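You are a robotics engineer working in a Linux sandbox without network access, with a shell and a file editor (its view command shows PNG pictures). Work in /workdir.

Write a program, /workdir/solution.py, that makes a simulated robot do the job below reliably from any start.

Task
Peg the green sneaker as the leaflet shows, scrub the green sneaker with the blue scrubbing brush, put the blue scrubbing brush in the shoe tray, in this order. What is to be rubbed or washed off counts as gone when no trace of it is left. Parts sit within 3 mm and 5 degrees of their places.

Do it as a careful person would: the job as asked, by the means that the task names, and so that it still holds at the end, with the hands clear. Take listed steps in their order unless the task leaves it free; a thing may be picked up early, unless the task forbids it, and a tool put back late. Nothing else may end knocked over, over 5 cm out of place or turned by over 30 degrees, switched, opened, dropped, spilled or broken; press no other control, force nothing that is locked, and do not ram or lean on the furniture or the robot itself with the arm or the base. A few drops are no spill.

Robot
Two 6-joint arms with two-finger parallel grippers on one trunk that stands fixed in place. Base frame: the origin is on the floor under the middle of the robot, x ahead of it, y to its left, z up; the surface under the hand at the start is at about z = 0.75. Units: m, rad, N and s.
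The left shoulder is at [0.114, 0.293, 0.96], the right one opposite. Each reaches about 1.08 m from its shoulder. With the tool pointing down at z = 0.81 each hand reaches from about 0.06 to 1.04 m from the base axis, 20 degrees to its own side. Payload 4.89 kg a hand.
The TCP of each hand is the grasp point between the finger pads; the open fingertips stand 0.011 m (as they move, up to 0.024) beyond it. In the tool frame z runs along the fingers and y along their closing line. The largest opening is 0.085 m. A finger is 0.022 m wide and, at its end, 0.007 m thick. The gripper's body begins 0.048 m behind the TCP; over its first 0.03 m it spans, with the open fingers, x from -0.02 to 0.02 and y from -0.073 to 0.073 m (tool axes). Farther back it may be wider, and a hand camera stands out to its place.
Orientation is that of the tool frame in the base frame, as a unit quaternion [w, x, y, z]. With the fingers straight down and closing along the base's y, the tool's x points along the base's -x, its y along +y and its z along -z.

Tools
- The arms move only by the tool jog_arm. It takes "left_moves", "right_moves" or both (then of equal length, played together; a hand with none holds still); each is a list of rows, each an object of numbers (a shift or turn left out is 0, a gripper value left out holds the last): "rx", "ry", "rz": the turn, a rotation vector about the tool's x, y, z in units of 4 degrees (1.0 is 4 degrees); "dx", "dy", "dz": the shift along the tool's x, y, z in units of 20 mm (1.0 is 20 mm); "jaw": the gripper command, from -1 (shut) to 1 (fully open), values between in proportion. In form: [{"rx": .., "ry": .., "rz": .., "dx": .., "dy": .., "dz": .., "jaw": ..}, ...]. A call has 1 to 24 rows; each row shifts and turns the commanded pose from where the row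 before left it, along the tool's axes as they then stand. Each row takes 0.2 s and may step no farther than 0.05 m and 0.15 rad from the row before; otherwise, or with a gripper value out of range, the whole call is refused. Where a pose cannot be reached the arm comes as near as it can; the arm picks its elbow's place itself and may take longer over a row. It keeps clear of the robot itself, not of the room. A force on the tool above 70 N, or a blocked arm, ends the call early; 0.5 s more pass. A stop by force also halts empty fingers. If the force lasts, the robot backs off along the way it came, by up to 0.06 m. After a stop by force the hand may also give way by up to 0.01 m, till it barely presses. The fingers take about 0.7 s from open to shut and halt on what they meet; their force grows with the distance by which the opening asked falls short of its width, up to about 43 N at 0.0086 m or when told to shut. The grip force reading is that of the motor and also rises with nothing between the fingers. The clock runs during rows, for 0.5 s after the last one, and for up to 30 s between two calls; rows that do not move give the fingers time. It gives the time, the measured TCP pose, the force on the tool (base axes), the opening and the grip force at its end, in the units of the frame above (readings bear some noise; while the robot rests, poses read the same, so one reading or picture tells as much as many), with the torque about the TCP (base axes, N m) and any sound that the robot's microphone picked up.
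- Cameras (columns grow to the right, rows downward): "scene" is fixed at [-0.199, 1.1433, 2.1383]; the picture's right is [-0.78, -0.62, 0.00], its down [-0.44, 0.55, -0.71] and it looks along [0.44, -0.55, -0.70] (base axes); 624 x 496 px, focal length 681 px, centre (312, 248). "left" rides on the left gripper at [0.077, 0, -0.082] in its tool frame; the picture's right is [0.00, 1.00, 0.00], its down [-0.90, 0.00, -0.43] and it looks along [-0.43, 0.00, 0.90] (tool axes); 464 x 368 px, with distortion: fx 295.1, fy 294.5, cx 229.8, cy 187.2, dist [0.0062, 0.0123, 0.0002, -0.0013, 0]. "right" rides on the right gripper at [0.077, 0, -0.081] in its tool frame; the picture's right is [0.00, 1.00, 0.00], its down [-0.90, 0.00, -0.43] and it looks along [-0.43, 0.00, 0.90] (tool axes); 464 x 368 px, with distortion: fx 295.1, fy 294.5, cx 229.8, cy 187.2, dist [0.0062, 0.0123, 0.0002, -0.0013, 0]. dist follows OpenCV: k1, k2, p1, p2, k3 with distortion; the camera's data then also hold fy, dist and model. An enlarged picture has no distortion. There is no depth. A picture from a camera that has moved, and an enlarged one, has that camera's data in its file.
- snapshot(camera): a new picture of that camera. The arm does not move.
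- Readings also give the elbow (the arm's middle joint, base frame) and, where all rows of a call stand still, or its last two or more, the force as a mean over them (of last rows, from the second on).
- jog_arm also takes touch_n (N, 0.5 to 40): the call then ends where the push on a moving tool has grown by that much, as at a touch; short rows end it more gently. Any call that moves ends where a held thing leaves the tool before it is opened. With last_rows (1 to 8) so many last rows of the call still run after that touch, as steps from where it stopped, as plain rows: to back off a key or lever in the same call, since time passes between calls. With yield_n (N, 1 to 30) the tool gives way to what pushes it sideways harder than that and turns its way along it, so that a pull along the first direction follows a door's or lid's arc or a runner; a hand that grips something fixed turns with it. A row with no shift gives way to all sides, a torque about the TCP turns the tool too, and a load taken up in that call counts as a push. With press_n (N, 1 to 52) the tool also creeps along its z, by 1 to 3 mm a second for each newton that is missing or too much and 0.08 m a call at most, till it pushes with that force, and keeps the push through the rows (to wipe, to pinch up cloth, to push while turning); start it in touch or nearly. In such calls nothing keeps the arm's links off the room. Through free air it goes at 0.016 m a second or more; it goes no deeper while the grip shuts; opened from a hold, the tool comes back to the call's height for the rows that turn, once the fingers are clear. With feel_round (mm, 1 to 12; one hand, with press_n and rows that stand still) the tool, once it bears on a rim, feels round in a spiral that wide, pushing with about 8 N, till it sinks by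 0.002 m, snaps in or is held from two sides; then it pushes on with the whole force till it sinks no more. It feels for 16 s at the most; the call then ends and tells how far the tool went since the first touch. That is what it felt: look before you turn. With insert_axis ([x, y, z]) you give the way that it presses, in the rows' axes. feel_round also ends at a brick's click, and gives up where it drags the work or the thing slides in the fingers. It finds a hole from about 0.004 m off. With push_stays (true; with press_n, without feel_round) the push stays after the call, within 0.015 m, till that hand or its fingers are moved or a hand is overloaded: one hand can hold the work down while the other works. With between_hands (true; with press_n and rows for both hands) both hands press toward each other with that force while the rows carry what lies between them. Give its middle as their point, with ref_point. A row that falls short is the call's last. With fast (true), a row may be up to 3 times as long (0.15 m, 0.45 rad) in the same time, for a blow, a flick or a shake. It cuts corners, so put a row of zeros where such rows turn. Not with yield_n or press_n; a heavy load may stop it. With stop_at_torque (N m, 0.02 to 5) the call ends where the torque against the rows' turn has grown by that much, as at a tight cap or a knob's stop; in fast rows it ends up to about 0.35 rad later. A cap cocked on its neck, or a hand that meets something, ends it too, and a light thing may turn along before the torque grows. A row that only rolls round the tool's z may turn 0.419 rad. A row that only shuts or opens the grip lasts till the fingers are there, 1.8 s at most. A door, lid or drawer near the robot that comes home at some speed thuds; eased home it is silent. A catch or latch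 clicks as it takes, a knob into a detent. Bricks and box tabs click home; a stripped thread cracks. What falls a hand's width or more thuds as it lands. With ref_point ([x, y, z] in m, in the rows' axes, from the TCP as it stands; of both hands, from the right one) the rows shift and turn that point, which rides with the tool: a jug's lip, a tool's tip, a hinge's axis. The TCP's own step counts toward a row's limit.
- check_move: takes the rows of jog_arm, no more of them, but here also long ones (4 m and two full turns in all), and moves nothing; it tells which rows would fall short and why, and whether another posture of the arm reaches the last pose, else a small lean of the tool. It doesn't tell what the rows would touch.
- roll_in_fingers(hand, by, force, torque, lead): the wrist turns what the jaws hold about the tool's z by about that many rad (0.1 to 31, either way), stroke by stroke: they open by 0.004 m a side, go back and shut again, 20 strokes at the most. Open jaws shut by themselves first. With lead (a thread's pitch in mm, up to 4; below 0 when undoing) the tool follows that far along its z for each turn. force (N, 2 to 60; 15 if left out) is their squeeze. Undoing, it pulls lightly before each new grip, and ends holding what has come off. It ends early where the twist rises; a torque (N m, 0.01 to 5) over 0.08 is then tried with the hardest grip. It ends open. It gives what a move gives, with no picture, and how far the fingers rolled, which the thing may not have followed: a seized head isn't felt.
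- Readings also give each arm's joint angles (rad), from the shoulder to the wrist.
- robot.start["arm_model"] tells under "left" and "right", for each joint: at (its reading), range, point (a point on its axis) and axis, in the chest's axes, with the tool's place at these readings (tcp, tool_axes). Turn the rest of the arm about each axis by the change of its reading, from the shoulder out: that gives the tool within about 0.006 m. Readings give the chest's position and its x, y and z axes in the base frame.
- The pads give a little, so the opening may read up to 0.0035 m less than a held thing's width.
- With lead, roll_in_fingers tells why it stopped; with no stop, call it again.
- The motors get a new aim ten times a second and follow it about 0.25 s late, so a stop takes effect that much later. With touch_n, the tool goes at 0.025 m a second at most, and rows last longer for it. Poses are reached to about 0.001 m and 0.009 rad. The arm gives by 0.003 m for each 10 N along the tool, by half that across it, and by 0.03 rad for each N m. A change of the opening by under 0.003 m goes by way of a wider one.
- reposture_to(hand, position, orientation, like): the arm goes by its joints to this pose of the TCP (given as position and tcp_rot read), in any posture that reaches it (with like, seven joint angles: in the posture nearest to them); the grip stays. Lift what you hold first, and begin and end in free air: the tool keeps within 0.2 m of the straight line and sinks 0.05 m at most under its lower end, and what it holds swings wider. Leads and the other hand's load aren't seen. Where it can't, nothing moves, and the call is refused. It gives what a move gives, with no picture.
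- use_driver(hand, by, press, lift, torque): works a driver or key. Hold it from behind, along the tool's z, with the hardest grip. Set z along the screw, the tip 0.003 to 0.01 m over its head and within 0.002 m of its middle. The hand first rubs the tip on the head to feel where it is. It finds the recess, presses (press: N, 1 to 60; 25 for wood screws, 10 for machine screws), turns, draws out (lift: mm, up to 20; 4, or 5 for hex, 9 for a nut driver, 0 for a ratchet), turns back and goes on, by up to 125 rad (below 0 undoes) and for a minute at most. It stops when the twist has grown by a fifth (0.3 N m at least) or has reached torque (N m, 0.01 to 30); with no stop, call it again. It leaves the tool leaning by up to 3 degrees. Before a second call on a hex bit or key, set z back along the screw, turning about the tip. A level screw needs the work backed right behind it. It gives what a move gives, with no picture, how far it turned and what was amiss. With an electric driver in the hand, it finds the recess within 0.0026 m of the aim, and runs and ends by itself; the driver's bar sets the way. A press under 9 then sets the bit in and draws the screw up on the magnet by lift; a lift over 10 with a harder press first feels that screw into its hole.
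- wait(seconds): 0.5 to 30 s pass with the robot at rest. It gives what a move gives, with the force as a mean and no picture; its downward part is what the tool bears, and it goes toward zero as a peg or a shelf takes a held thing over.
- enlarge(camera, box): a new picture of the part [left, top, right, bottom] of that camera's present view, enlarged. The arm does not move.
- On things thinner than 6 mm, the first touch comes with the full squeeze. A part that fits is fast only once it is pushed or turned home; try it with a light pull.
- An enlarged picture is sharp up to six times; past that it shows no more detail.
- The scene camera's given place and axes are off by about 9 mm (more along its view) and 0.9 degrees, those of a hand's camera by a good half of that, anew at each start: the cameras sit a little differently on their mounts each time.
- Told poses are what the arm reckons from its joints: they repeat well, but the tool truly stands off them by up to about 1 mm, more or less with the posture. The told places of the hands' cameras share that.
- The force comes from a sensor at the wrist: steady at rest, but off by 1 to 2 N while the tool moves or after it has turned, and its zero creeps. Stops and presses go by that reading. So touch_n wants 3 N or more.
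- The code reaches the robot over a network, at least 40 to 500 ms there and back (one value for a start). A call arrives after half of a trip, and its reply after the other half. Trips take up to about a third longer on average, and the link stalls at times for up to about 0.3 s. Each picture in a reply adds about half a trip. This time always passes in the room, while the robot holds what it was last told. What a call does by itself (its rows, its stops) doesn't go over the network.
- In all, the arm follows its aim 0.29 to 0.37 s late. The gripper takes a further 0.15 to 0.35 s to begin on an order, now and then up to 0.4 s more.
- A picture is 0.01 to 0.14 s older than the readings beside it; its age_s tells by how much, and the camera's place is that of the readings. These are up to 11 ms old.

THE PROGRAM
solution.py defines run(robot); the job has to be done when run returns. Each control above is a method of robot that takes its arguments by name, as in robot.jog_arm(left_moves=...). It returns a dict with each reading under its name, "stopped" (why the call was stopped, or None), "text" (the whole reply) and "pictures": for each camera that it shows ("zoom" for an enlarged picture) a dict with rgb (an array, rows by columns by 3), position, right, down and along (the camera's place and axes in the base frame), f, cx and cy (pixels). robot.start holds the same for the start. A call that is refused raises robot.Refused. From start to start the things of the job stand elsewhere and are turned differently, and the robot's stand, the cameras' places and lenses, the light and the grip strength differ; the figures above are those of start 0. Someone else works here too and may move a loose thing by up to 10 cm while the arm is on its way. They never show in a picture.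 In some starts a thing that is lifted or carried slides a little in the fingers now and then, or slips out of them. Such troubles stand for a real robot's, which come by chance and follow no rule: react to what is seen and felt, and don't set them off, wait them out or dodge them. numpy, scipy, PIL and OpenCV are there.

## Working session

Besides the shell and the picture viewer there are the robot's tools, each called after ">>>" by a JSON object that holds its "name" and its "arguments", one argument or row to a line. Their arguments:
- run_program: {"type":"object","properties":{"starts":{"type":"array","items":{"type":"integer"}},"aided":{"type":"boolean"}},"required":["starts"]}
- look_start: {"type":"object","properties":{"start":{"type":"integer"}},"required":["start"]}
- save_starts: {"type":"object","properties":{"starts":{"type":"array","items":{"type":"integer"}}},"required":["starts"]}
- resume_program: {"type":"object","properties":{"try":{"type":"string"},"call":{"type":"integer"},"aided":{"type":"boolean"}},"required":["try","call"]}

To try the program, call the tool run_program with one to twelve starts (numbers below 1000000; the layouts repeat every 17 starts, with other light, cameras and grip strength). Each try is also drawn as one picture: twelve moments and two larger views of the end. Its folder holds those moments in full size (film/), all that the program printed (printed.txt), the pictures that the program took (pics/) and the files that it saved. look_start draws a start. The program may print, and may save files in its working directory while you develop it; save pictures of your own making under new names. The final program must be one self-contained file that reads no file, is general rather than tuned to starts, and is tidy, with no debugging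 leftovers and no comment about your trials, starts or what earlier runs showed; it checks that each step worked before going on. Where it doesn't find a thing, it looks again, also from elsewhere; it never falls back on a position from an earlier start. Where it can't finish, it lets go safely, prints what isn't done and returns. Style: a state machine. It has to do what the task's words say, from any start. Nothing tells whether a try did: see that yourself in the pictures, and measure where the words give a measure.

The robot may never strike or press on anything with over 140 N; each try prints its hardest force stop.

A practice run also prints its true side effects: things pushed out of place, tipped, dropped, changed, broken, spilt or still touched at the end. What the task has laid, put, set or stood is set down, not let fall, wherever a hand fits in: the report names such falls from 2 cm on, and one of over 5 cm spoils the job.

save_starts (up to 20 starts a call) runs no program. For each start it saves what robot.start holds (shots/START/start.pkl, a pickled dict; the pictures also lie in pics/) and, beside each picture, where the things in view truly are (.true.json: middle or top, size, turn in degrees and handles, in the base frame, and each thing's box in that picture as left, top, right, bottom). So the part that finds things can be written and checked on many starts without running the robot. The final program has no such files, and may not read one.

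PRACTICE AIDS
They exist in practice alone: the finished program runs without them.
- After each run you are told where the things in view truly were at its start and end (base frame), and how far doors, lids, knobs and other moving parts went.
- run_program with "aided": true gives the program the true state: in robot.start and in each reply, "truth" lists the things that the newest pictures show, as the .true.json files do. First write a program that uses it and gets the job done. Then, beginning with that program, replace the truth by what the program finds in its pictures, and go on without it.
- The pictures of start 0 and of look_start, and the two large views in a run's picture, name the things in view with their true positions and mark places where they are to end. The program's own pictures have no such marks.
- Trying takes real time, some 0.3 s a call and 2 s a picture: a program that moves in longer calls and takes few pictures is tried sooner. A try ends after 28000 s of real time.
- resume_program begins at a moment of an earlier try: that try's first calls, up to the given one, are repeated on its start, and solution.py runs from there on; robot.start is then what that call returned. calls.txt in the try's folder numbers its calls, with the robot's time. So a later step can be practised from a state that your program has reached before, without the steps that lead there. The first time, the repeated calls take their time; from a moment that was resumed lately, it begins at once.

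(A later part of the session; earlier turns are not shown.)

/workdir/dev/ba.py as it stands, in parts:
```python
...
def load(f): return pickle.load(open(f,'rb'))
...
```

View /workdir/pics/a.png

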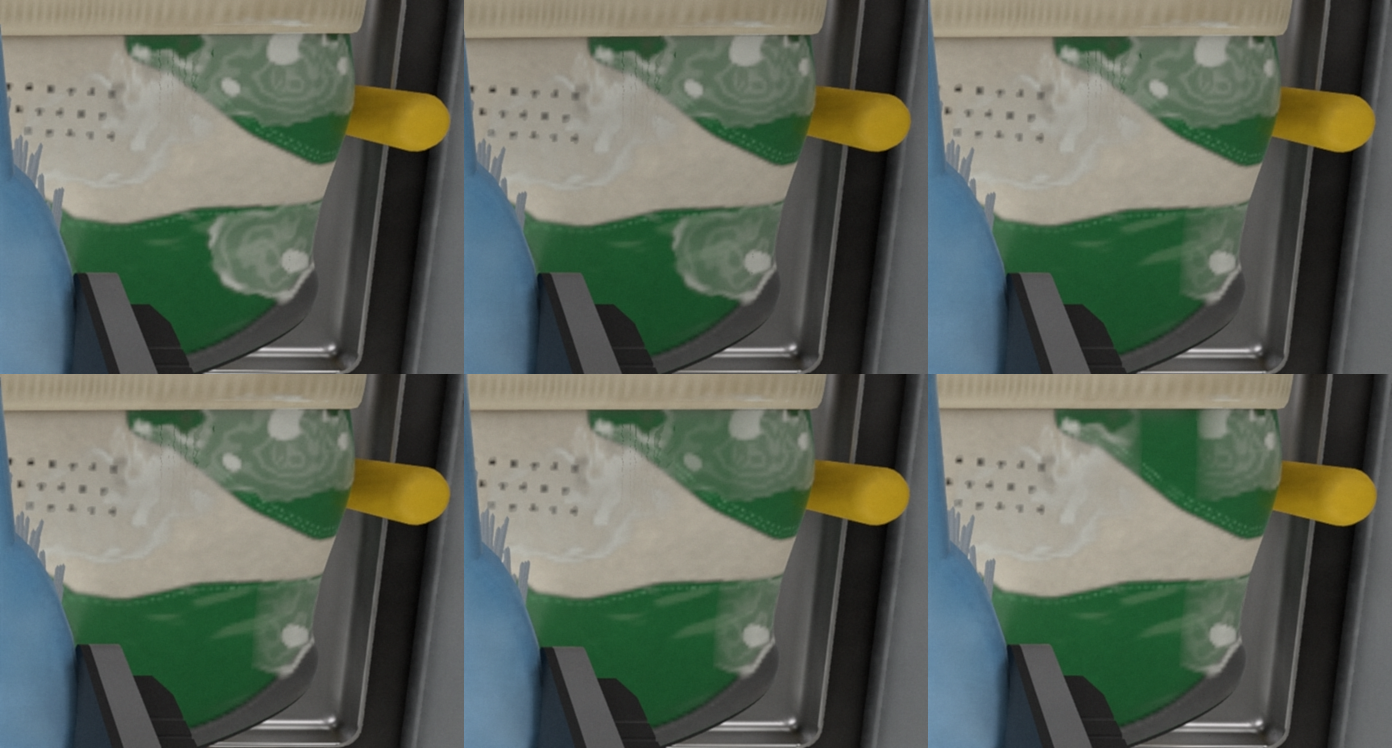

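```bash
cd /workdir; ls; ls dev runs; cat dev/xlib.py; echo ------; cat dev/e1.py
```

```text
dev
pics
runs
shots
solution.py
start0
dev:
ba.py
e1.py
geo.py
kin.py
leafrect.png
mont.py
shoe_h.npz
t1.py
t2.py
t3.py
t4.py
t5.py
xlib.py

runs:
002_start1
003_start0
004_start0
005_start0
006_start0
007_start0
008_start0
009_start0
010_start0
011_start0
import numpy as np, cv2, pickle, json
from scipy.spatial.transform import Rotation as Rot

def qmat(q): return Rot.from_quat([q[1],q[2],q[3],q[0]]).as_matrix()
def down(yaw=0., pitch=0.):
    R0=np.diag([-1.,1.,-1.])
    return Rot.from_euler('z',yaw,degrees=True).as_matrix()@Rot.from_euler('y',-pitch,degrees=True).as_matrix()@R0

class X:
    def __init__(s,robot):
        s.r=robot; s.last=robot.start; s.n=0
    def pose(s,h):
        return np.array(s.last[h+'_position']), qmat(s.last[h+'_tcp_rot'])
    def rows(s,p0,R0,p,R,step=0.045,ang=0.14,jaw=None):
        rv=Rot.from_matrix(R0.T@R).as_rotvec()
        n=max(1,int(np.ceil(max(np.linalg.norm(p-p0)/step,np.linalg.norm(rv)/ang))))
        out=[]
        for i in range(n):
            Ri=R0@Rot.from_rotvec(rv*i/n).as_matrix()
            d=Ri.T@(p-p0)/n/0.02; r=np.degrees(rv/n)/4
            row=dict(dx=float(d[0]),dy=float(d[1]),dz=float(d[2]),rx=float(r[0]),ry=float(r[1]),rz=float(r[2]))
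            if jaw is not None: row['jaw']=jaw
            out.append(row)
        return out
    def jog(s,h,rows,**kw):
        for i in range(0,len(rows),24):
            s.last=s.r.jog_arm(**{h+'_moves':rows[i:i+24]},**kw)
            if s.last['stopped']: print('STOP',s.last['stopped']); break
        return s.last
    def go(s,h,p,R=None,step=0.045,ang=0.14,jaw=None,**kw):
        p0,R0=s.pose(h); p=np.array(p,float)
        if R is None: R=R0
        s.jog(h,s.rows(p0,R0,p,R,step,ang,jaw),**kw)
        p1,R1=s.pose(h)
        print('go',h,p.round(4),'err',((p1-p)*1000).round(1),np.degrees(Rot.from_matrix(R1@R.T).as_rotvec()).round(2),'F',s.last[h+'_contact_force'],'M',s.last[h+'_moment'],'gap',s.last[h+'_finger_gap'],s.last[h+'_grip_force'],'t',s.last['t'],list(s.last.get('pictures',{})))
        return s.last
    def save(s,name,pic):
        cv2.imwrite(name+'.png',pic['rgb'][...,::-1])
        d=dict(pic); d['reading']={k:v for k,v in s.last.items() if k not in('pictures',)}
        pickle.dump(d,open(name+'.pkl','wb'))
    def snap(s,cam,name):
        r=s.r.snapshot(camera=cam); s.save(name,r['pictures'][cam]); return r['pictures'][cam]
    def zoom(s,cam,box,name):
        r=s.r.enlarge(camera=cam,box=[int(b) for b in box]); s.save(name,r['pictures']['zoom']); return r['pictures']['zoom']
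def truth(r):
    T={}
    t=r.get('truth')
    if isinstance(t,dict): t=t.get('things',t)
    for x in t: T.setdefault(x['name'],[]).append(x)
    return T
def proj(pic,P):
    d=np.array(P,float)-pic['position']; z=d@pic['along']
    return np.stack([pic['cx']+pic['f']*(d@pic['right'])/z, pic['cy']+pic.get('fy',pic['f'])*(d@pic['down'])/z],-1)
def boxat(pic,P,w,h=None):
    u,v=proj(pic,P); h=h or w*368/464
    H,W=pic['rgb'].shape[:2]
    u=np.clip(u,w/2,W-w/2); v=np.clip(v,h/2,H-h/2)
    return [u-w/2,v-h/2,u+w/2,v+h/2]
CAMP=np.array([0.077,0,-0.082]); CAMA=np.array([-0.43,0,0.9028])
def look_pose(target,dist,yaw,tilt,roll=0.):
    """tilt: camera axis off the vertical, forward positive"""
    R=down(yaw,tilt-25.5)
    if roll: R=Rot.from_rotvec(np.radians(roll)*np.array([np.cos(np.radians(yaw)),np.sin(np.radians(yaw)),0])).as_matrix()@R
    return np.array(target)-dist*R@CAMA-R@CAMP,R
def jawv(w): return float(np.clip(w/0.085*2-1,-1,1))
def grip(x,h,w):
    r=x.jog(h,[dict(jaw=jawv(w))]); print('grip',w,'gap',r[h+'_finger_gap'],r[h+'_grip_force'],'F',r[h+'_contact_force'],r[h+'_moment'],r['t']); return r
def tr(x,name):
    try: print('  TRUTH',[(t['centre'],t['yaw'],t['tilt']) for t in truth(x.last).get(name,[])])
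    except Exception as e: print('no truth',e)
def look(x,cam,name,thing=None):
    r=x.r.snapshot(camera=cam); x.save(name,r['pictures'][cam])
    if thing and 'truth' in r: print('  TRUTH',[(t.get('centre'),t.get('yaw'),t.get('tilt')) for t in truth(r).get(thing,[])])
    return r['pictures'][cam]
def rest(x,h):
    r=x.last=x.r.wait(seconds=0.5); print('rest',r[h+'_position'],'F',r[h+'_contact_force'],'M',r[h+'_moment'],'gap',r[h+'_finger_gap'],r[h+'_grip_force']); return r
def rx(a): return Rot.from_euler('x',a,degrees=True).as_matrix()
def ry(a): return Rot.from_euler('y',a,degrees=True).as_matrix()
def rz(a): return Rot.from_euler('z',a,degrees=True).as_matrix()
------
def run(robot):
    import io,contextlib
    x=X(robot); h='left'; B='blue scrubbing brush'
    def W(sx,sy,z): return np.array([0.613+sy,0.116-sx,z])
    def see(name,sx):
        with contextlib.redirect_stdout(io.StringIO()):
            p=x.pose(h)[0]; x.go(h,p+[0,0,0.04],down(0)); x.go(h,W(sx+110e-3,0,1.02),down(0,-15)); r=robot.snapshot(camera=h); x.zoom(h,boxat(r['pictures'][h],W(sx,0,0.85),170,150),name)
        print([(t['name'][:9],t['centre'],t['yaw'],t['tilt']) for t in r['truth'] if t['name'] in(B,'green sneaker')])
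    see('w0',-0.09)
    k=1
    for sx,sy,F,n in [(-0.105,0.028,5,1),(-0.105,0.028,5,2),(-0.105,0.028,5,4),(-0.10,-0.035,10,2),(-0.10,-0.035,10,4)]:
        with contextlib.redirect_stdout(io.StringIO()):
            x.go(h,W(sx,sy,0.92),down(0)); x.go(h,W(sx,sy,0.88),down(0),step=0.005,touch_n=3); z=x.pose(h)[0][2]
        rows=[{}]*3+([dict(dx=0.75)]+[dict(dx=-0.75)]*2+[dict(dx=0.75)])*n
        r=x.jog(h,rows,press_n=F); print(z,r['left_position'],r['left_contact_force'],r['left_moment'],r['t'],r['text'][r['text'].find('right_elbow')+40:][:300])
        see('w%d'%k,-0.09); k+=1
```

```bash
cd /workdir; cat dev/kin.py; echo -----; cat dev/ba.py; echo -----; cat dev/geo.py; echo ----; cat dev/mont.py; cat shots/0/pics/000_scene.true.json | head -c 5000
```

```text
import numpy as np, pickle
from scipy.spatial.transform import Rotation as Rot
from xlib import down
class Arm:
    def __init__(s,start,h):
        m=start['arm_model'][h]; s.at=np.array(m['at']); s.rng=np.array(m['range']); s.pt=np.array(m['point'])+start['chest position']; s.ax=np.array(m['axis'])
        s.tcp=np.array(m['tcp'])+start['chest position']; s.R=np.array(m['tool_axes']).T; s.J=[0,1,3,4,5,6]
    def fk(s,q):
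        R=np.eye(3); t=np.zeros(3); P=[];A=[]
        for j in s.J:
            P.append(R@s.pt[j]+t); A.append(R@s.ax[j])
            Rj=Rot.from_rotvec(s.ax[j]*(q[j]-s.at[j])).as_matrix()
            t=R@(s.pt[j]-Rj@s.pt[j])+t; R=R@Rj
        return R@s.tcp+t,R@s.R,np.array(P),np.array(A)
    def ik(s,p,R,q=None,it=60):
        q=s.at.copy() if q is None else q.copy()
        for i in range(it):
            pp,RR,P,A=s.fk(q); e=np.r_[p-pp,0.3*Rot.from_matrix(R@RR.T).as_rotvec()]
            if np.linalg.norm(e)<1e-4: break
            J=np.r_[np.cross(A,pp-P).T,0.3*A.T]
            dq=J.T@np.linalg.solve(J@J.T+1e-4*np.eye(6),e); dq*=min(1,0.3/np.abs(dq).max())
            q[s.J]+=dq; q=np.clip(q,s.rng[:,0],s.rng[:,1])
        return q,np.linalg.norm(e)
if __name__=='__main__':
    st=pickle.load(open('/workdir/shots/0/start.pkl','rb'))
    np.set_printoptions(precision=2,suppress=True,linewidth=150)
    L=Arm(st,'left')
    for p in [(0.937,0.005,0.83),(0.937,0.005,0.90),(0.885,0.07,0.77),(0.885,0.07,0.85),(0.937,0.285,0.9),(0.61,-0.2,0.9),(0.63,-0.2,0.98),(0.71,-0.04,0.98)]:
        for pitch in (0,10,20,30):
            az=np.degrees(np.arctan2(p[1]-0.42,p[0]-0.06))
            q,e=L.ik(np.array(p),down(0,pitch)); q2,e2=L.ik(np.array(p),down(az,pitch)); print(p,pitch,q,round(e,4),'| radial',q2[3].round(2),round(e2,4))
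-----
import numpy as np, cv2, pickle, sys, glob, itertools, time
from scipy.spatial.transform import Rotation as Rot
from scipy.optimize import least_squares
from xlib import qmat
np.set_printoptions(precision=4,suppress=True,linewidth=160)
def load(f): return pickle.load(open(f,'rb'))
def Kof(p): return np.array([[p['f'],0,p['cx']],[0,p.get('fy',p['f']),p['cy']],[0,0,1]])
def Rof(p):
    u,s,vt=np.linalg.svd(np.array([p['right'],p['down'],p['along']]).T); return u@vt
def feats(p):
    g=cv2.cvtColor(p['rgb'],cv2.COLOR_RGB2GRAY)
    g=cv2.createCLAHE(2.0,(4,4)).apply(g)
    m=np.full(g.shape,255,np.uint8); m[235:,:135]=0; m[235:,330:]=0
    k,d=cv2.SIFT_create(contrastThreshold=0.015,enable_precise_upscale=True).detectAndCompute(g,m)
    uv=np.array([a.pt for a in k]); d=np.sqrt(d/d.sum(1,keepdims=True))
    n=cv2.undistortPoints((uv+OFF).reshape(-1,1,2),Kof(p),np.array(p['dist'])).reshape(-1,2)
    return np.c_[n,np.ones(len(n))],d
OFF=0.0
def pairs(P):
    F=[feats(p) for p in P]; out=[]
    for i,j in itertools.combinations(range(len(P)),2):
        if np.linalg.norm(P[i]['position']-P[j]['position'])<0.02: continue
        S=F[i][1]@F[j][1].T; b=S.argmax(1); s=np.sort(S,1)[:,-2:]; D=np.sqrt(np.maximum(2-2*s,0))
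        ok=(D[:,1]<0.8*D[:,0])&(S.argmax(0)[b]==np.arange(len(b)))
        for a in np.where(ok)[0]: out.append(np.r_[i,j,F[i][0][a],F[j][0][b[a]]])
    return np.array(out)
def resid(x,M,C,R):
    dR=Rot.from_rotvec(x[3:6]).as_matrix(); C2=C+R@x[:3]; R2=R@dR
    i=M[:,0].astype(int); j=M[:,1].astype(int)
    a=M[:,2:5].copy(); b=M[:,5:8].copy()
    if len(x)>6:
        for v in (a,b): v[:,:2]=v[:,:2]*(1+x[6])+(x[7:9] if len(x)>7 else 0)
    a=np.einsum('nij,nj->ni',R2[i],a); b=np.einsum('nij,nj->ni',R2[j],b)
    a/=np.linalg.norm(a,axis=1)[:,None]; b/=np.linalg.norm(b,axis=1)[:,None]
    t=C2[j]-C2[i]; n=np.cross(a,b)
    e=(t*n).sum(1)/np.sqrt((np.cross(t,a)**2).sum(1)+(np.cross(t,b)**2).sum(1))
    nn=(n*n).sum(1)+1e-12; s=(np.cross(t,b)*n).sum(1)/nn; u=(np.cross(t,a)*n).sum(1)/nn
    return e*295,s,u
def calib(P,n=6,M=None):
    if M is None: M=pairs(P)
    C=np.array([p['position'] for p in P]); R=np.array([Rof(p) for p in P]); x=np.zeros(n)
    for th,sc in ((15,3),(4,1),(1.5,0.4)):
        e,s,u=resid(x,M,C,R); ok=(abs(e)<th)&(s>0.15)&(u>0.15)&(s<0.6)
        x=least_squares(lambda x:np.r_[resid(x,M[ok],C,R)[0],x[:3]/0.02,x[3:]/0.03],x,loss='cauchy',f_scale=sc).x
    e=resid(x,M[ok],C,R)[0]
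    return x,ok.sum(),np.median(abs(e))
if __name__=='__main__':
    d='/workdir/runs/005_start0/'
    P=[load(f) for f in sorted(glob.glob(d+'s??.pkl'))]+[load(f) for f in sorted(glob.glob(d+'c0?.pkl'))]
    for p in P[:3]:
        r=p['reading']; Rt=qmat(r['left_tcp_rot']); print(Rt.T@(p['position']-r['left_position']),Rot.from_matrix(Rt.T@Rof(p)).as_rotvec(),p['age_s'])
    t=time.time(); M=pairs(P); print(time.time()-t)
    for n in (6,7,9): print(calib(P,n,M))
    for sub in ([0,2,6,8,12,14],[1,3,7,9,13,15],[0,1,2,4,5,6,12],[1,7,13,3,11],range(17,24)):
        print(list(sub),calib([P[i] for i in sub]))
-----
from ba import *
class Cam:
    def __init__(s,p,x):
        R=Rof(p); s.C=p['position']+R@x[:3]; s.R=R@Rot.from_rotvec(x[3:6]).as_matrix(); s.K=Kof(p); s.d=np.array(p.get('dist',[0]*5),float); s.rgb=p['rgb']
    def proj(s,P):
        q=(np.asarray(P,float)-s.C)@s.R; x=q[...,0]/q[...,2]; y=q[...,1]/q[...,2]; r=x*x+y*y; k1,k2,p1,p2,_=s.d
        g=1+k1*r+k2*r*r
        return np.stack([(x*g+2*p1*x*y+p2*(r+2*x*x))*s.K[0,0]+s.K[0,2],(y*g+p1*(r+2*y*y)+2*p2*x*y)*s.K[1,1]+s.K[1,2]],-1)
    def ray(s,uv):
        n=cv2.undistortPoints(np.array(uv,float).reshape(-1,1,2),s.K,s.d).reshape(-1,2); return np.c_[n,np.ones(len(n))]@s.R.T
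    def hit(s,uv,z):
        r=s.ray(uv); return s.C+r*((z-s.C[2])/r[:,2])[:,None]
    def samp(s,P,img=None):
        uv=s.proj(P).astype(np.float32); return cv2.remap(s.rgb if img is None else img,uv[...,0],uv[...,1],cv2.INTER_CUBIC)
def grid(x0,x1,y0,y1,z,res):
    # image: rows = -x, cols = -y
    X,Y=np.meshgrid(np.arange(x1,x0,-res),np.arange(y1,y0,-res),indexing='ij'); return np.stack([X,Y,X*0+z],-1)
def tri(cams,uvs):
    A=np.zeros((3,3)); b=np.zeros(3)
    for c,uv in zip(cams,uvs):
        r=c.ray(uv)[0]; r/=np.linalg.norm(r); Q=np.eye(3)-np.outer(r,r); A+=Q; b+=Q@c.C
    return np.linalg.solve(A,b)
X0=np.array([-0.0003,0.0007,-0.0033,-0.0097,0.0011,-0.0046])
----
import sys,cv2,numpy as np
# usage: mont.py out cols scale files...
out=sys.argv[1]; cols=int(sys.argv[2]); sc=float(sys.argv[3]); ims=[]
for f in sys.argv[4:]:
    rot=f.endswith('@'); im=cv2.imread(f.rstrip('@'))
    if im is None: print('missing',f); continue
    if rot: im=im[::-1,::-1]
    ims.append(cv2.resize(im,None,fx=sc,fy=sc,interpolation=cv2.INTER_CUBIC if sc>1 else cv2.INTER_AREA))
h=max(i.shape[0] for i in ims); w=max(i.shape[1] for i in ims); rows=-(-len(ims)//cols)
M=np.zeros((rows*h,cols*w,3),np.uint8)
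for k,i in enumerate(ims): M[k//cols*h:k//cols*h+i.shape[0],k%cols*w:k%cols*w+i.shape[1]]=i
cv2.imwrite(out,M)
{"time_s": 0.0, "things": [{"name": "scrubbing cradle", "centre": [0.615, 0.115, 0.779], "size": [0.39, 0.23, 0.058], "yaw": -90.0, "tilt": 0, "foot_top_z": [0.75, 0.808], "box": [245, 256, 378, 338]}, {"name": "rest bar", "centre": [0.789, 0.208, 0.763], "size": [0.03, 0.166, 0.018], "yaw": 5.0, "tilt": 0, "foot_top_z": [0.754, 0.772], "box": [230, 251, 264, 286]}, {"name": "rest bar", "centre": [0.842, 0.213, 0.763], "size": [0.03, 0.166, 0.018], "yaw": 5.0, "tilt": 0, "foot_top_z": [0.754, 0.772], "box": [215, 236, 254, 278]}, {"name": "holding peg", "centre": [0.888, 0.283, 0.802], "size": [0.022, 0.022, 0.089], "yaw": -85.0, "tilt": 0, "foot_top_z": [0.758, 0.847], "box": [202, 239, 212, 262]}, {"name": "holding peg", "centre": [0.894, 0.218, 0.802], "size": [0.022, 0.022, 0.089], "yaw": -85.0, "tilt": 0, "foot_top_z": [0.758, 0.847], "box": [217, 226, 227, 248]}, {"name": "holding peg", "centre": [0.9, 0.153, 0.802], "size": [0.022, 0.022, 0.089], "yaw": -85.0, "tilt": 0, "foot_top_z": [0.758, 0.847], "box": [232, 213, 241, 235]}, {"name": "green sneaker", "centre": [0.66, 0.446, 0.804], "size": [0.297, 0.108, 0.162], "yaw": 0.0, "tilt": 89, "foot_top_z": [0.734, 0.873], "box": [193, 278, 291, 379]}, {"name": "blue scrubbing brush", "centre": [0.575, -0.393, 0.765], "size": [0.235, 0.049, 0.03], "yaw": -106.0, "tilt": 0, "foot_top_z": [0.75, 0.78], "box": [401, 175, 459, 207]}, {"name": "new stud", "centre": [0.578, 0.623, 0.776], "size": [0.018, 0.018, 0.026], "yaw": -90.0, "tilt": 0, "foot_top_z": [0.763, 0.789], "box": [194, 395, 202, 405]}, {"name": "shoe tray", "centre": [0.66, 0.445, 0.756], "size": [0.21, 0.34, 0.012], "yaw": -90.0, "tilt": 0, "foot_top_z":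 [0.75, 0.762], "box": [158, 297, 301, 402]}, {"name": "new stud", "centre": [0.632, 0.623, 0.776], "size": [0.018, 0.018, 0.026], "yaw": -90.0, "tilt": 0, "foot_top_z": [0.763, 0.789], "box": [178, 382, 186, 392]}, {"name": "worn stud", "centre": [0.593, 0.813, 0.91], "size": [0.018, 0.018, 0.017], "yaw": -90.0, "tilt": 0, "foot_top_z": [0.902, 0.918], "box": [113, 415, 123, 425]}, {"name": "new stud", "centre": [0.578, 0.677, 0.776], "size": [0.018, 0.018, 0.026], "yaw": -90.0, "tilt": 0, "foot_top_z": [0.763, 0.789], "box": [177, 410, 185, 420]}]}
```

View /workdir/start0/pics/000_scene.png

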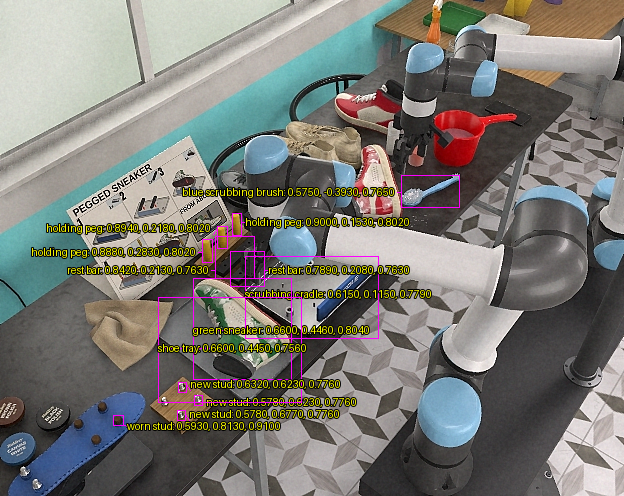

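View /workdir/dev/leafrect.png

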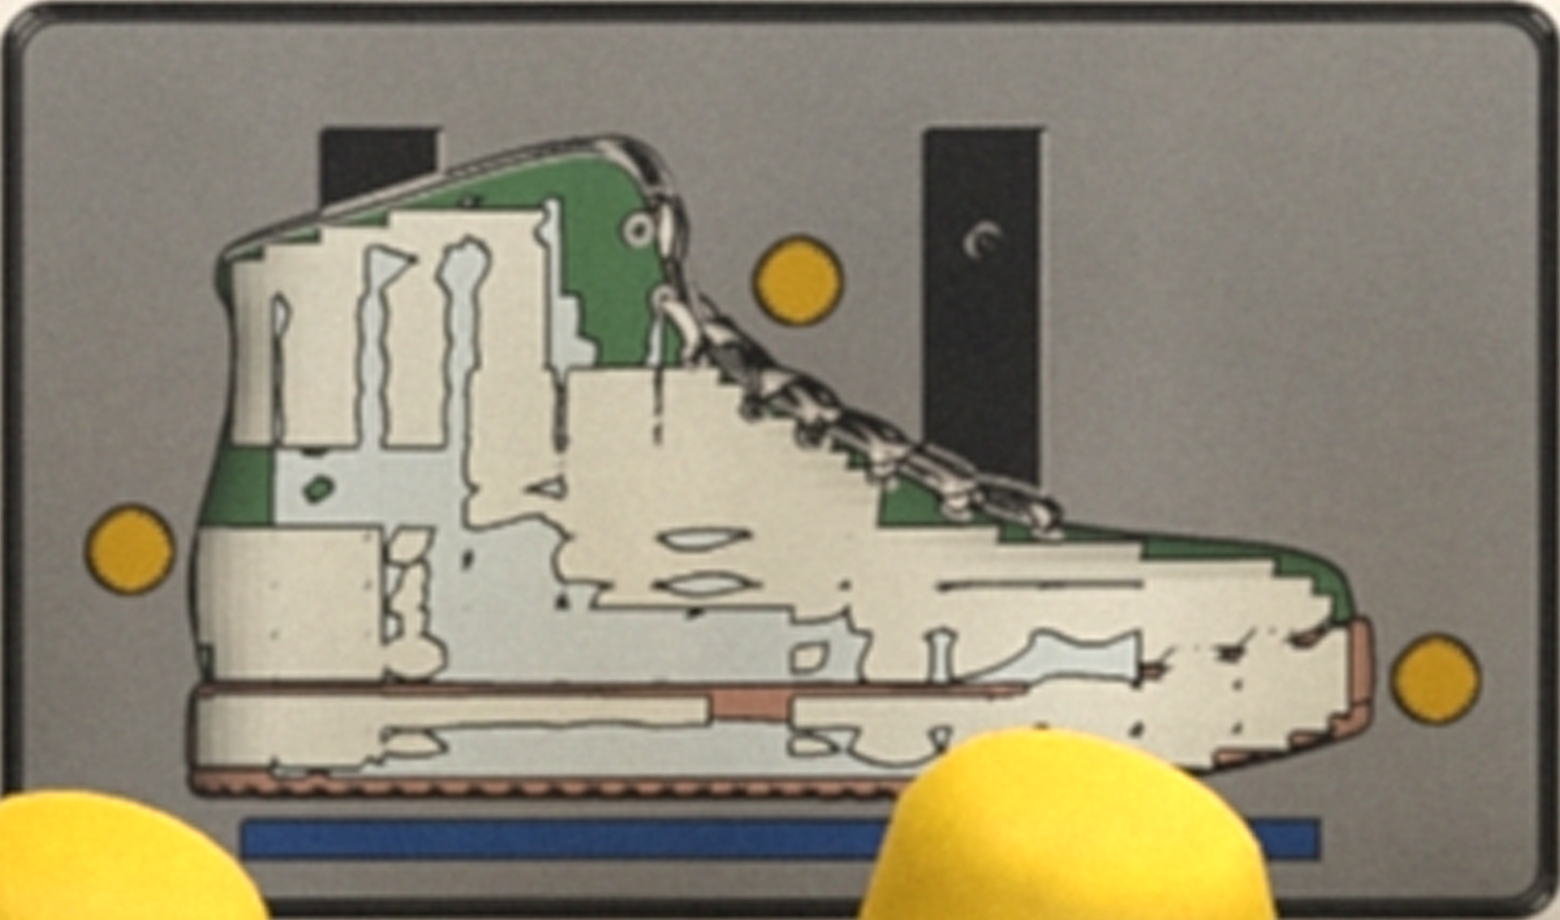

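```bash
cd /workdir; ls runs/011_start0 runs/010_start0 runs/009_start0 runs/005_start0 | head -150; python3 dev/mont.py /tmp/m.png 3 1 runs/011_start0/w?.png; python3 - <<'E'
import numpy as np,cv2
d=np.load('/workdir/dev/shoe_h.npz'); print({k:d[k].shape for k in d}); T=d['T']; G=d['G']
h=np.clip((G[...,2]-0.78)/0.09,0,1); hc=cv2.applyColorMap((h*255).astype(np.uint8),cv2.COLORMAP_JET)
cv2.imwrite('/tmp/m2.png',cv2.resize(np.hstack([T[...,::-1].astype(np.uint8),hc]),None,fx=3,fy=3,interpolation=cv2.INTER_CUBIC))
E
```

```text
runs/005_start0:
c00.pkl
c00.png
c01.pkl
c01.png
c02.pkl
c02.png
c03.pkl
c03.png
c04.pkl
c04.png
c05.pkl
c05.png
c06.pkl
c06.png
calls.txt
cz0.pkl
cz0.png
cz2.pkl
cz2.png
film
film.png
pics
printed.txt
s00.pkl
s00.png
s01.pkl
s01.png
s02.pkl
s02.png
s03.pkl
s03.png
s04.pkl
s04.png
s05.pkl
s05.png
s06.pkl
s06.png
s07.pkl
s07.png
s08.pkl
s08.png
s09.pkl
s09.png
s10.pkl
s10.png
s11.pkl
s11.png
s12.pkl
s12.png
s13.pkl
s13.png
s14.pkl
s14.png
s15.pkl
s15.png
s16.pkl
s16.png
solution.py

runs/009_start0:
calls.txt
film
film.png
p00.pkl
p00.png
p01.pkl
p01.png
p02.pkl
p02.png
p10.pkl
p10.png
p11.pkl
p11.png
p12.pkl
p12.png
p20.pkl
p20.png
p21.pkl
p21.png
p22.pkl
p22.png
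p30.pkl
p30.png
p31.pkl
p31.png
p32.pkl
p32.png
pics
printed.txt
solution.py

runs/010_start0:
calls.txt
film
film.png
pics
printed.txt
q0.pkl
q0.png
q1.pkl
q1.png
q2.pkl
q2.png
q3.pkl
q3.png
q4.pkl
q4.png
q5.pkl
q5.png
q6.pkl
q6.png
q7.pkl
q7.png
solution.py

runs/011_start0:
calls.txt
film
film.png
pics
printed.txt
solution.py
w0.pkl
w0.png
w1.pkl
w1.png
w2.pkl
w2.png
w3.pkl
w3.png
w4.pkl
w4.png
w5.pkl
w5.png
{'G': (330, 196, 3), 'T': (330, 196, 3)}
```

View /tmp/m.png

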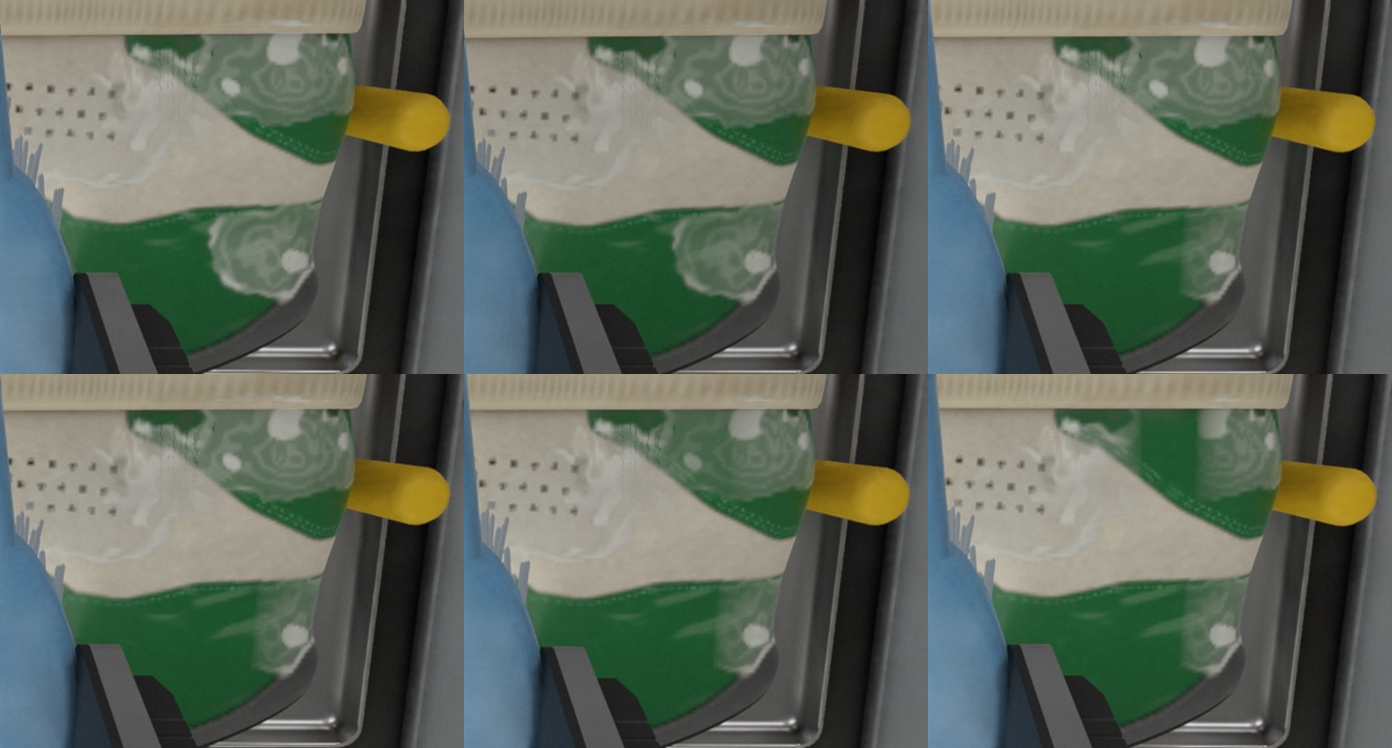

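View /tmp/m2.png

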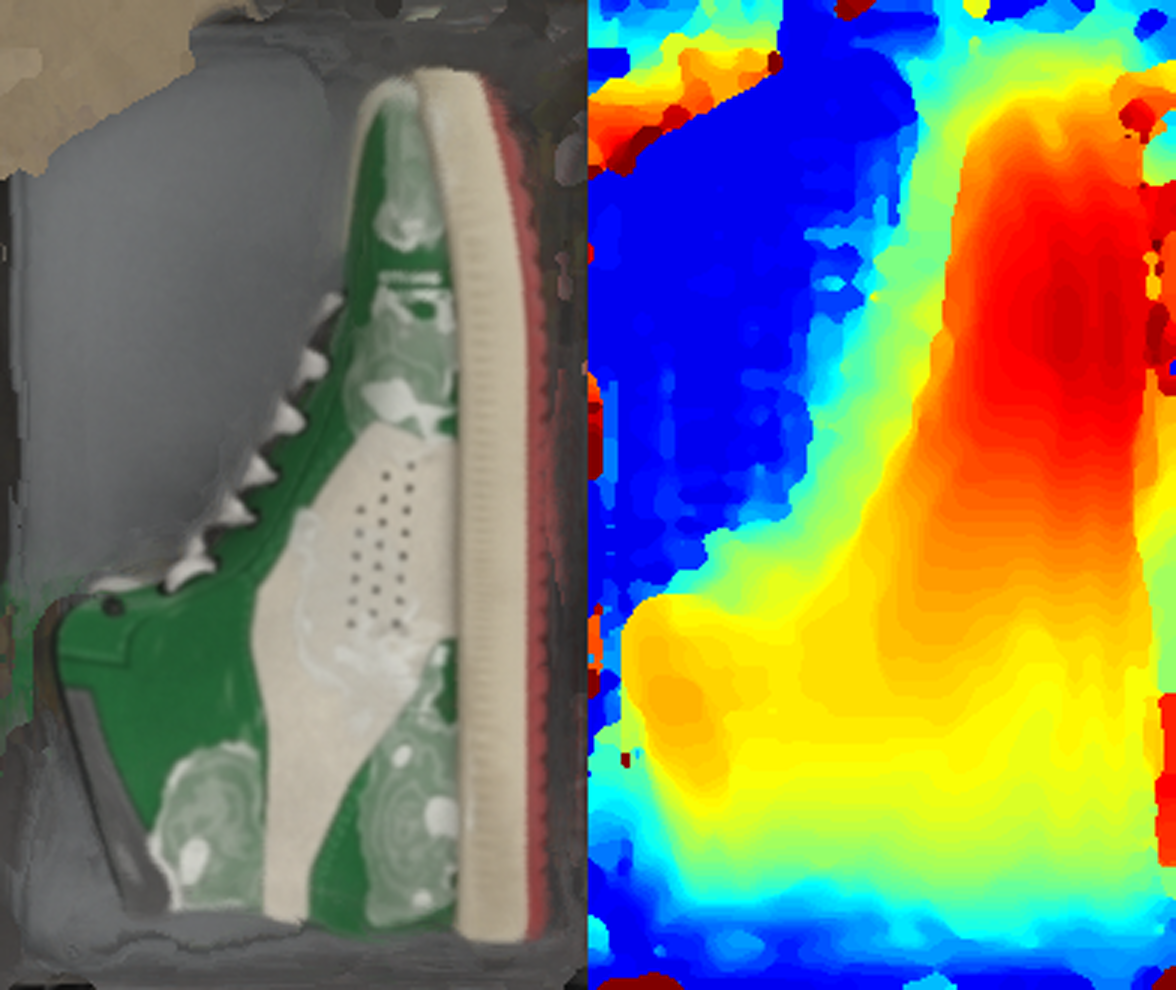

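```bash
cd /workdir; ls runs/004_start0/*.png runs/006_start0/*.png; python3 dev/mont.py /tmp/m.png 4 0.9 runs/005_start0/c0[0-3].png runs/006_start0/a[0-7].png; python3 - <<'E'
import pickle,json
for i in range(17):
    s=pickle.load(open(f'/workdir/shots/{i}/start.pkl','rb'))
    T={}
    for c in ('scene','left','right'):
        for t in json.load(open(f'/workdir/shots/{i}/pics/000_{c}.true.json'))['things']: T[(t['name'],tuple(t['centre']))]=t
    f=lambda n:[(t['centre'][0],t['centre'][1],t['yaw']) for k,t in T.items() if k[0]==n]
    print(i,s['left_position'],s['right_position'],'C',f('scrubbing cradle'),'B',f('rest bar'),'P',f('holding peg')[1:2],'S',f('green sneaker'),'Br',f('blue scrubbing brush'))
E
```

```text
runs/004_start0/brush.png
runs/004_start0/brush2.png
runs/004_start0/film.png
runs/004_start0/l2.png
runs/004_start0/l3.png
runs/004_start0/l4.png
runs/004_start0/l5.png
runs/004_start0/l6.png
runs/004_start0/leaf.png
runs/004_start0/rack.png
runs/004_start0/rackz.png
runs/004_start0/shoe.png
runs/004_start0/shoe_h.png
runs/004_start0/shoe_t.png
runs/006_start0/a0.png
runs/006_start0/a1.png
runs/006_start0/a2.png
runs/006_start0/a3.png
runs/006_start0/a4.png
runs/006_start0/a5.png
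runs/006_start0/a6.png
runs/006_start0/a7.png
runs/006_start0/a8.png
runs/006_start0/film.png
0 [0.4799, 0.4532, 1.1511] [0.4717, -0.0506, 1.1253] C [(0.615, 0.115, -90.0)] B [(0.789, 0.208, 5.0), (0.842, 0.213, 5.0)] P [(0.894, 0.218, -85.0)] S [(0.66, 0.446, 0.0)] Br [(0.575, -0.393, -106.0)]
1 [0.5165, 0.5846, 1.1237] [0.5594, 0.0322, 1.0755] C [(0.597, 0.117, -90.0)] B [(0.781, 0.22, 0.0), (0.835, 0.22, 0.0)] P [(0.887, 0.22, -90.0)] S [(0.652, 0.47, 0.0)] Br [(0.565, -0.399, -123.0)]
2 [0.5706, 0.3807, 1.129] [0.4663, -0.0884, 1.1819] C [(0.656, -0.026, -92.0)] B [(0.831, 0.07, 0.0), (0.885, 0.07, 0.0)] P [(0.937, 0.07, -90.0)] S [(0.71, 0.296, 0.0)] Br [(0.609, -0.554, -101.0)]
3 [0.4712, 0.4289, 1.1597] [0.5588, 0.0327, 1.0916] C [(0.66, 0.119, -90.0)] B [(0.831, 0.22, 0.0), (0.885, 0.22, 0.0)] P [(0.937, 0.22, -90.0)] S [(0.708, 0.464, 2.0)] Br [(0.565, -0.317, 89.0)]
4 [0.5697, 0.48, 1.1149] [0.4624, -0.1021, 1.16] C [(0.565, 0.015, -90.0)] B [(0.729, 0.118, 0.0), (0.783, 0.118, 0.0)] P [(0.835, 0.118, -90.0)] S [(0.593, 0.353, 2.0)] Br [(0.523, -0.496, -111.0)]
5 [0.5765, 0.4555, 1.1405] [0.4721, -0.0349, 1.1096] C [(0.565, 0.015, -90.0)] B [(0.736, 0.116, 4.0), (0.79, 0.12, 4.0)] P [(0.842, 0.123, -86.0)] S [(0.61, 0.346, 0.0)] Br [(0.515, -0.5, -109.0)]
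6 [0.5161, 0.3471, 1.1337] [0.4684, -0.0753, 1.1808] C [(0.615, -0.035, -90.0)] B [(0.771, 0.063, 4.0), (0.825, 0.067, 4.0)] P [(0.877, 0.07, -86.0)] S [(0.648, 0.303, -2.0)] Br [(0.559, -0.533, -105.0)]
7 [0.4589, 0.3233, 1.1729] [0.5586, -0.0448, 1.0838] C [(0.615, 0.065, -90.0)] B [(0.785, 0.166, 0.0), (0.839, 0.166, 0.0)] P [(0.891, 0.167, -90.0)] S [(0.66, 0.396, 0.0)] Br [(0.584, -0.448, -110.0)]
8 [0.5218, 0.527, 1.1287] [0.4735, -0.0354, 1.1733] C [(0.615, 0.065, -90.0)] B [(0.781, 0.17, 0.0), (0.835, 0.17, 0.0)] P [(0.887, 0.17, -90.0)] S [(0.66, 0.396, 0.0)] Br [(0.589, -0.453, -111.0)]
9 [0.4439, 0.5078, 1.1584] [0.4731, 0.0344, 1.1503] C [(0.551, 0.167, -90.0)] B [(0.727, 0.246, -176.0), (0.795, 0.27, 1.0)] P [(0.847, 0.271, -89.0)] S [(0.593, 0.52, -1.0)] Br [(0.539, -0.353, -111.0)]
10 [0.51, 0.4185, 1.1286] [0.5463, -0.1237, 1.1037] C [(0.665, 0.015, -90.0)] B [(0.83, 0.124, 0.0), (0.884, 0.124, 0.0)] P [(0.936, 0.124, -90.0)] S [(0.71, 0.346, 0.0)] Br [(0.615, -0.48, -100.0)]Traceback (most recent call last):
  File "<stdin>", line 6, in <module>
KeyError: 'centre'
```

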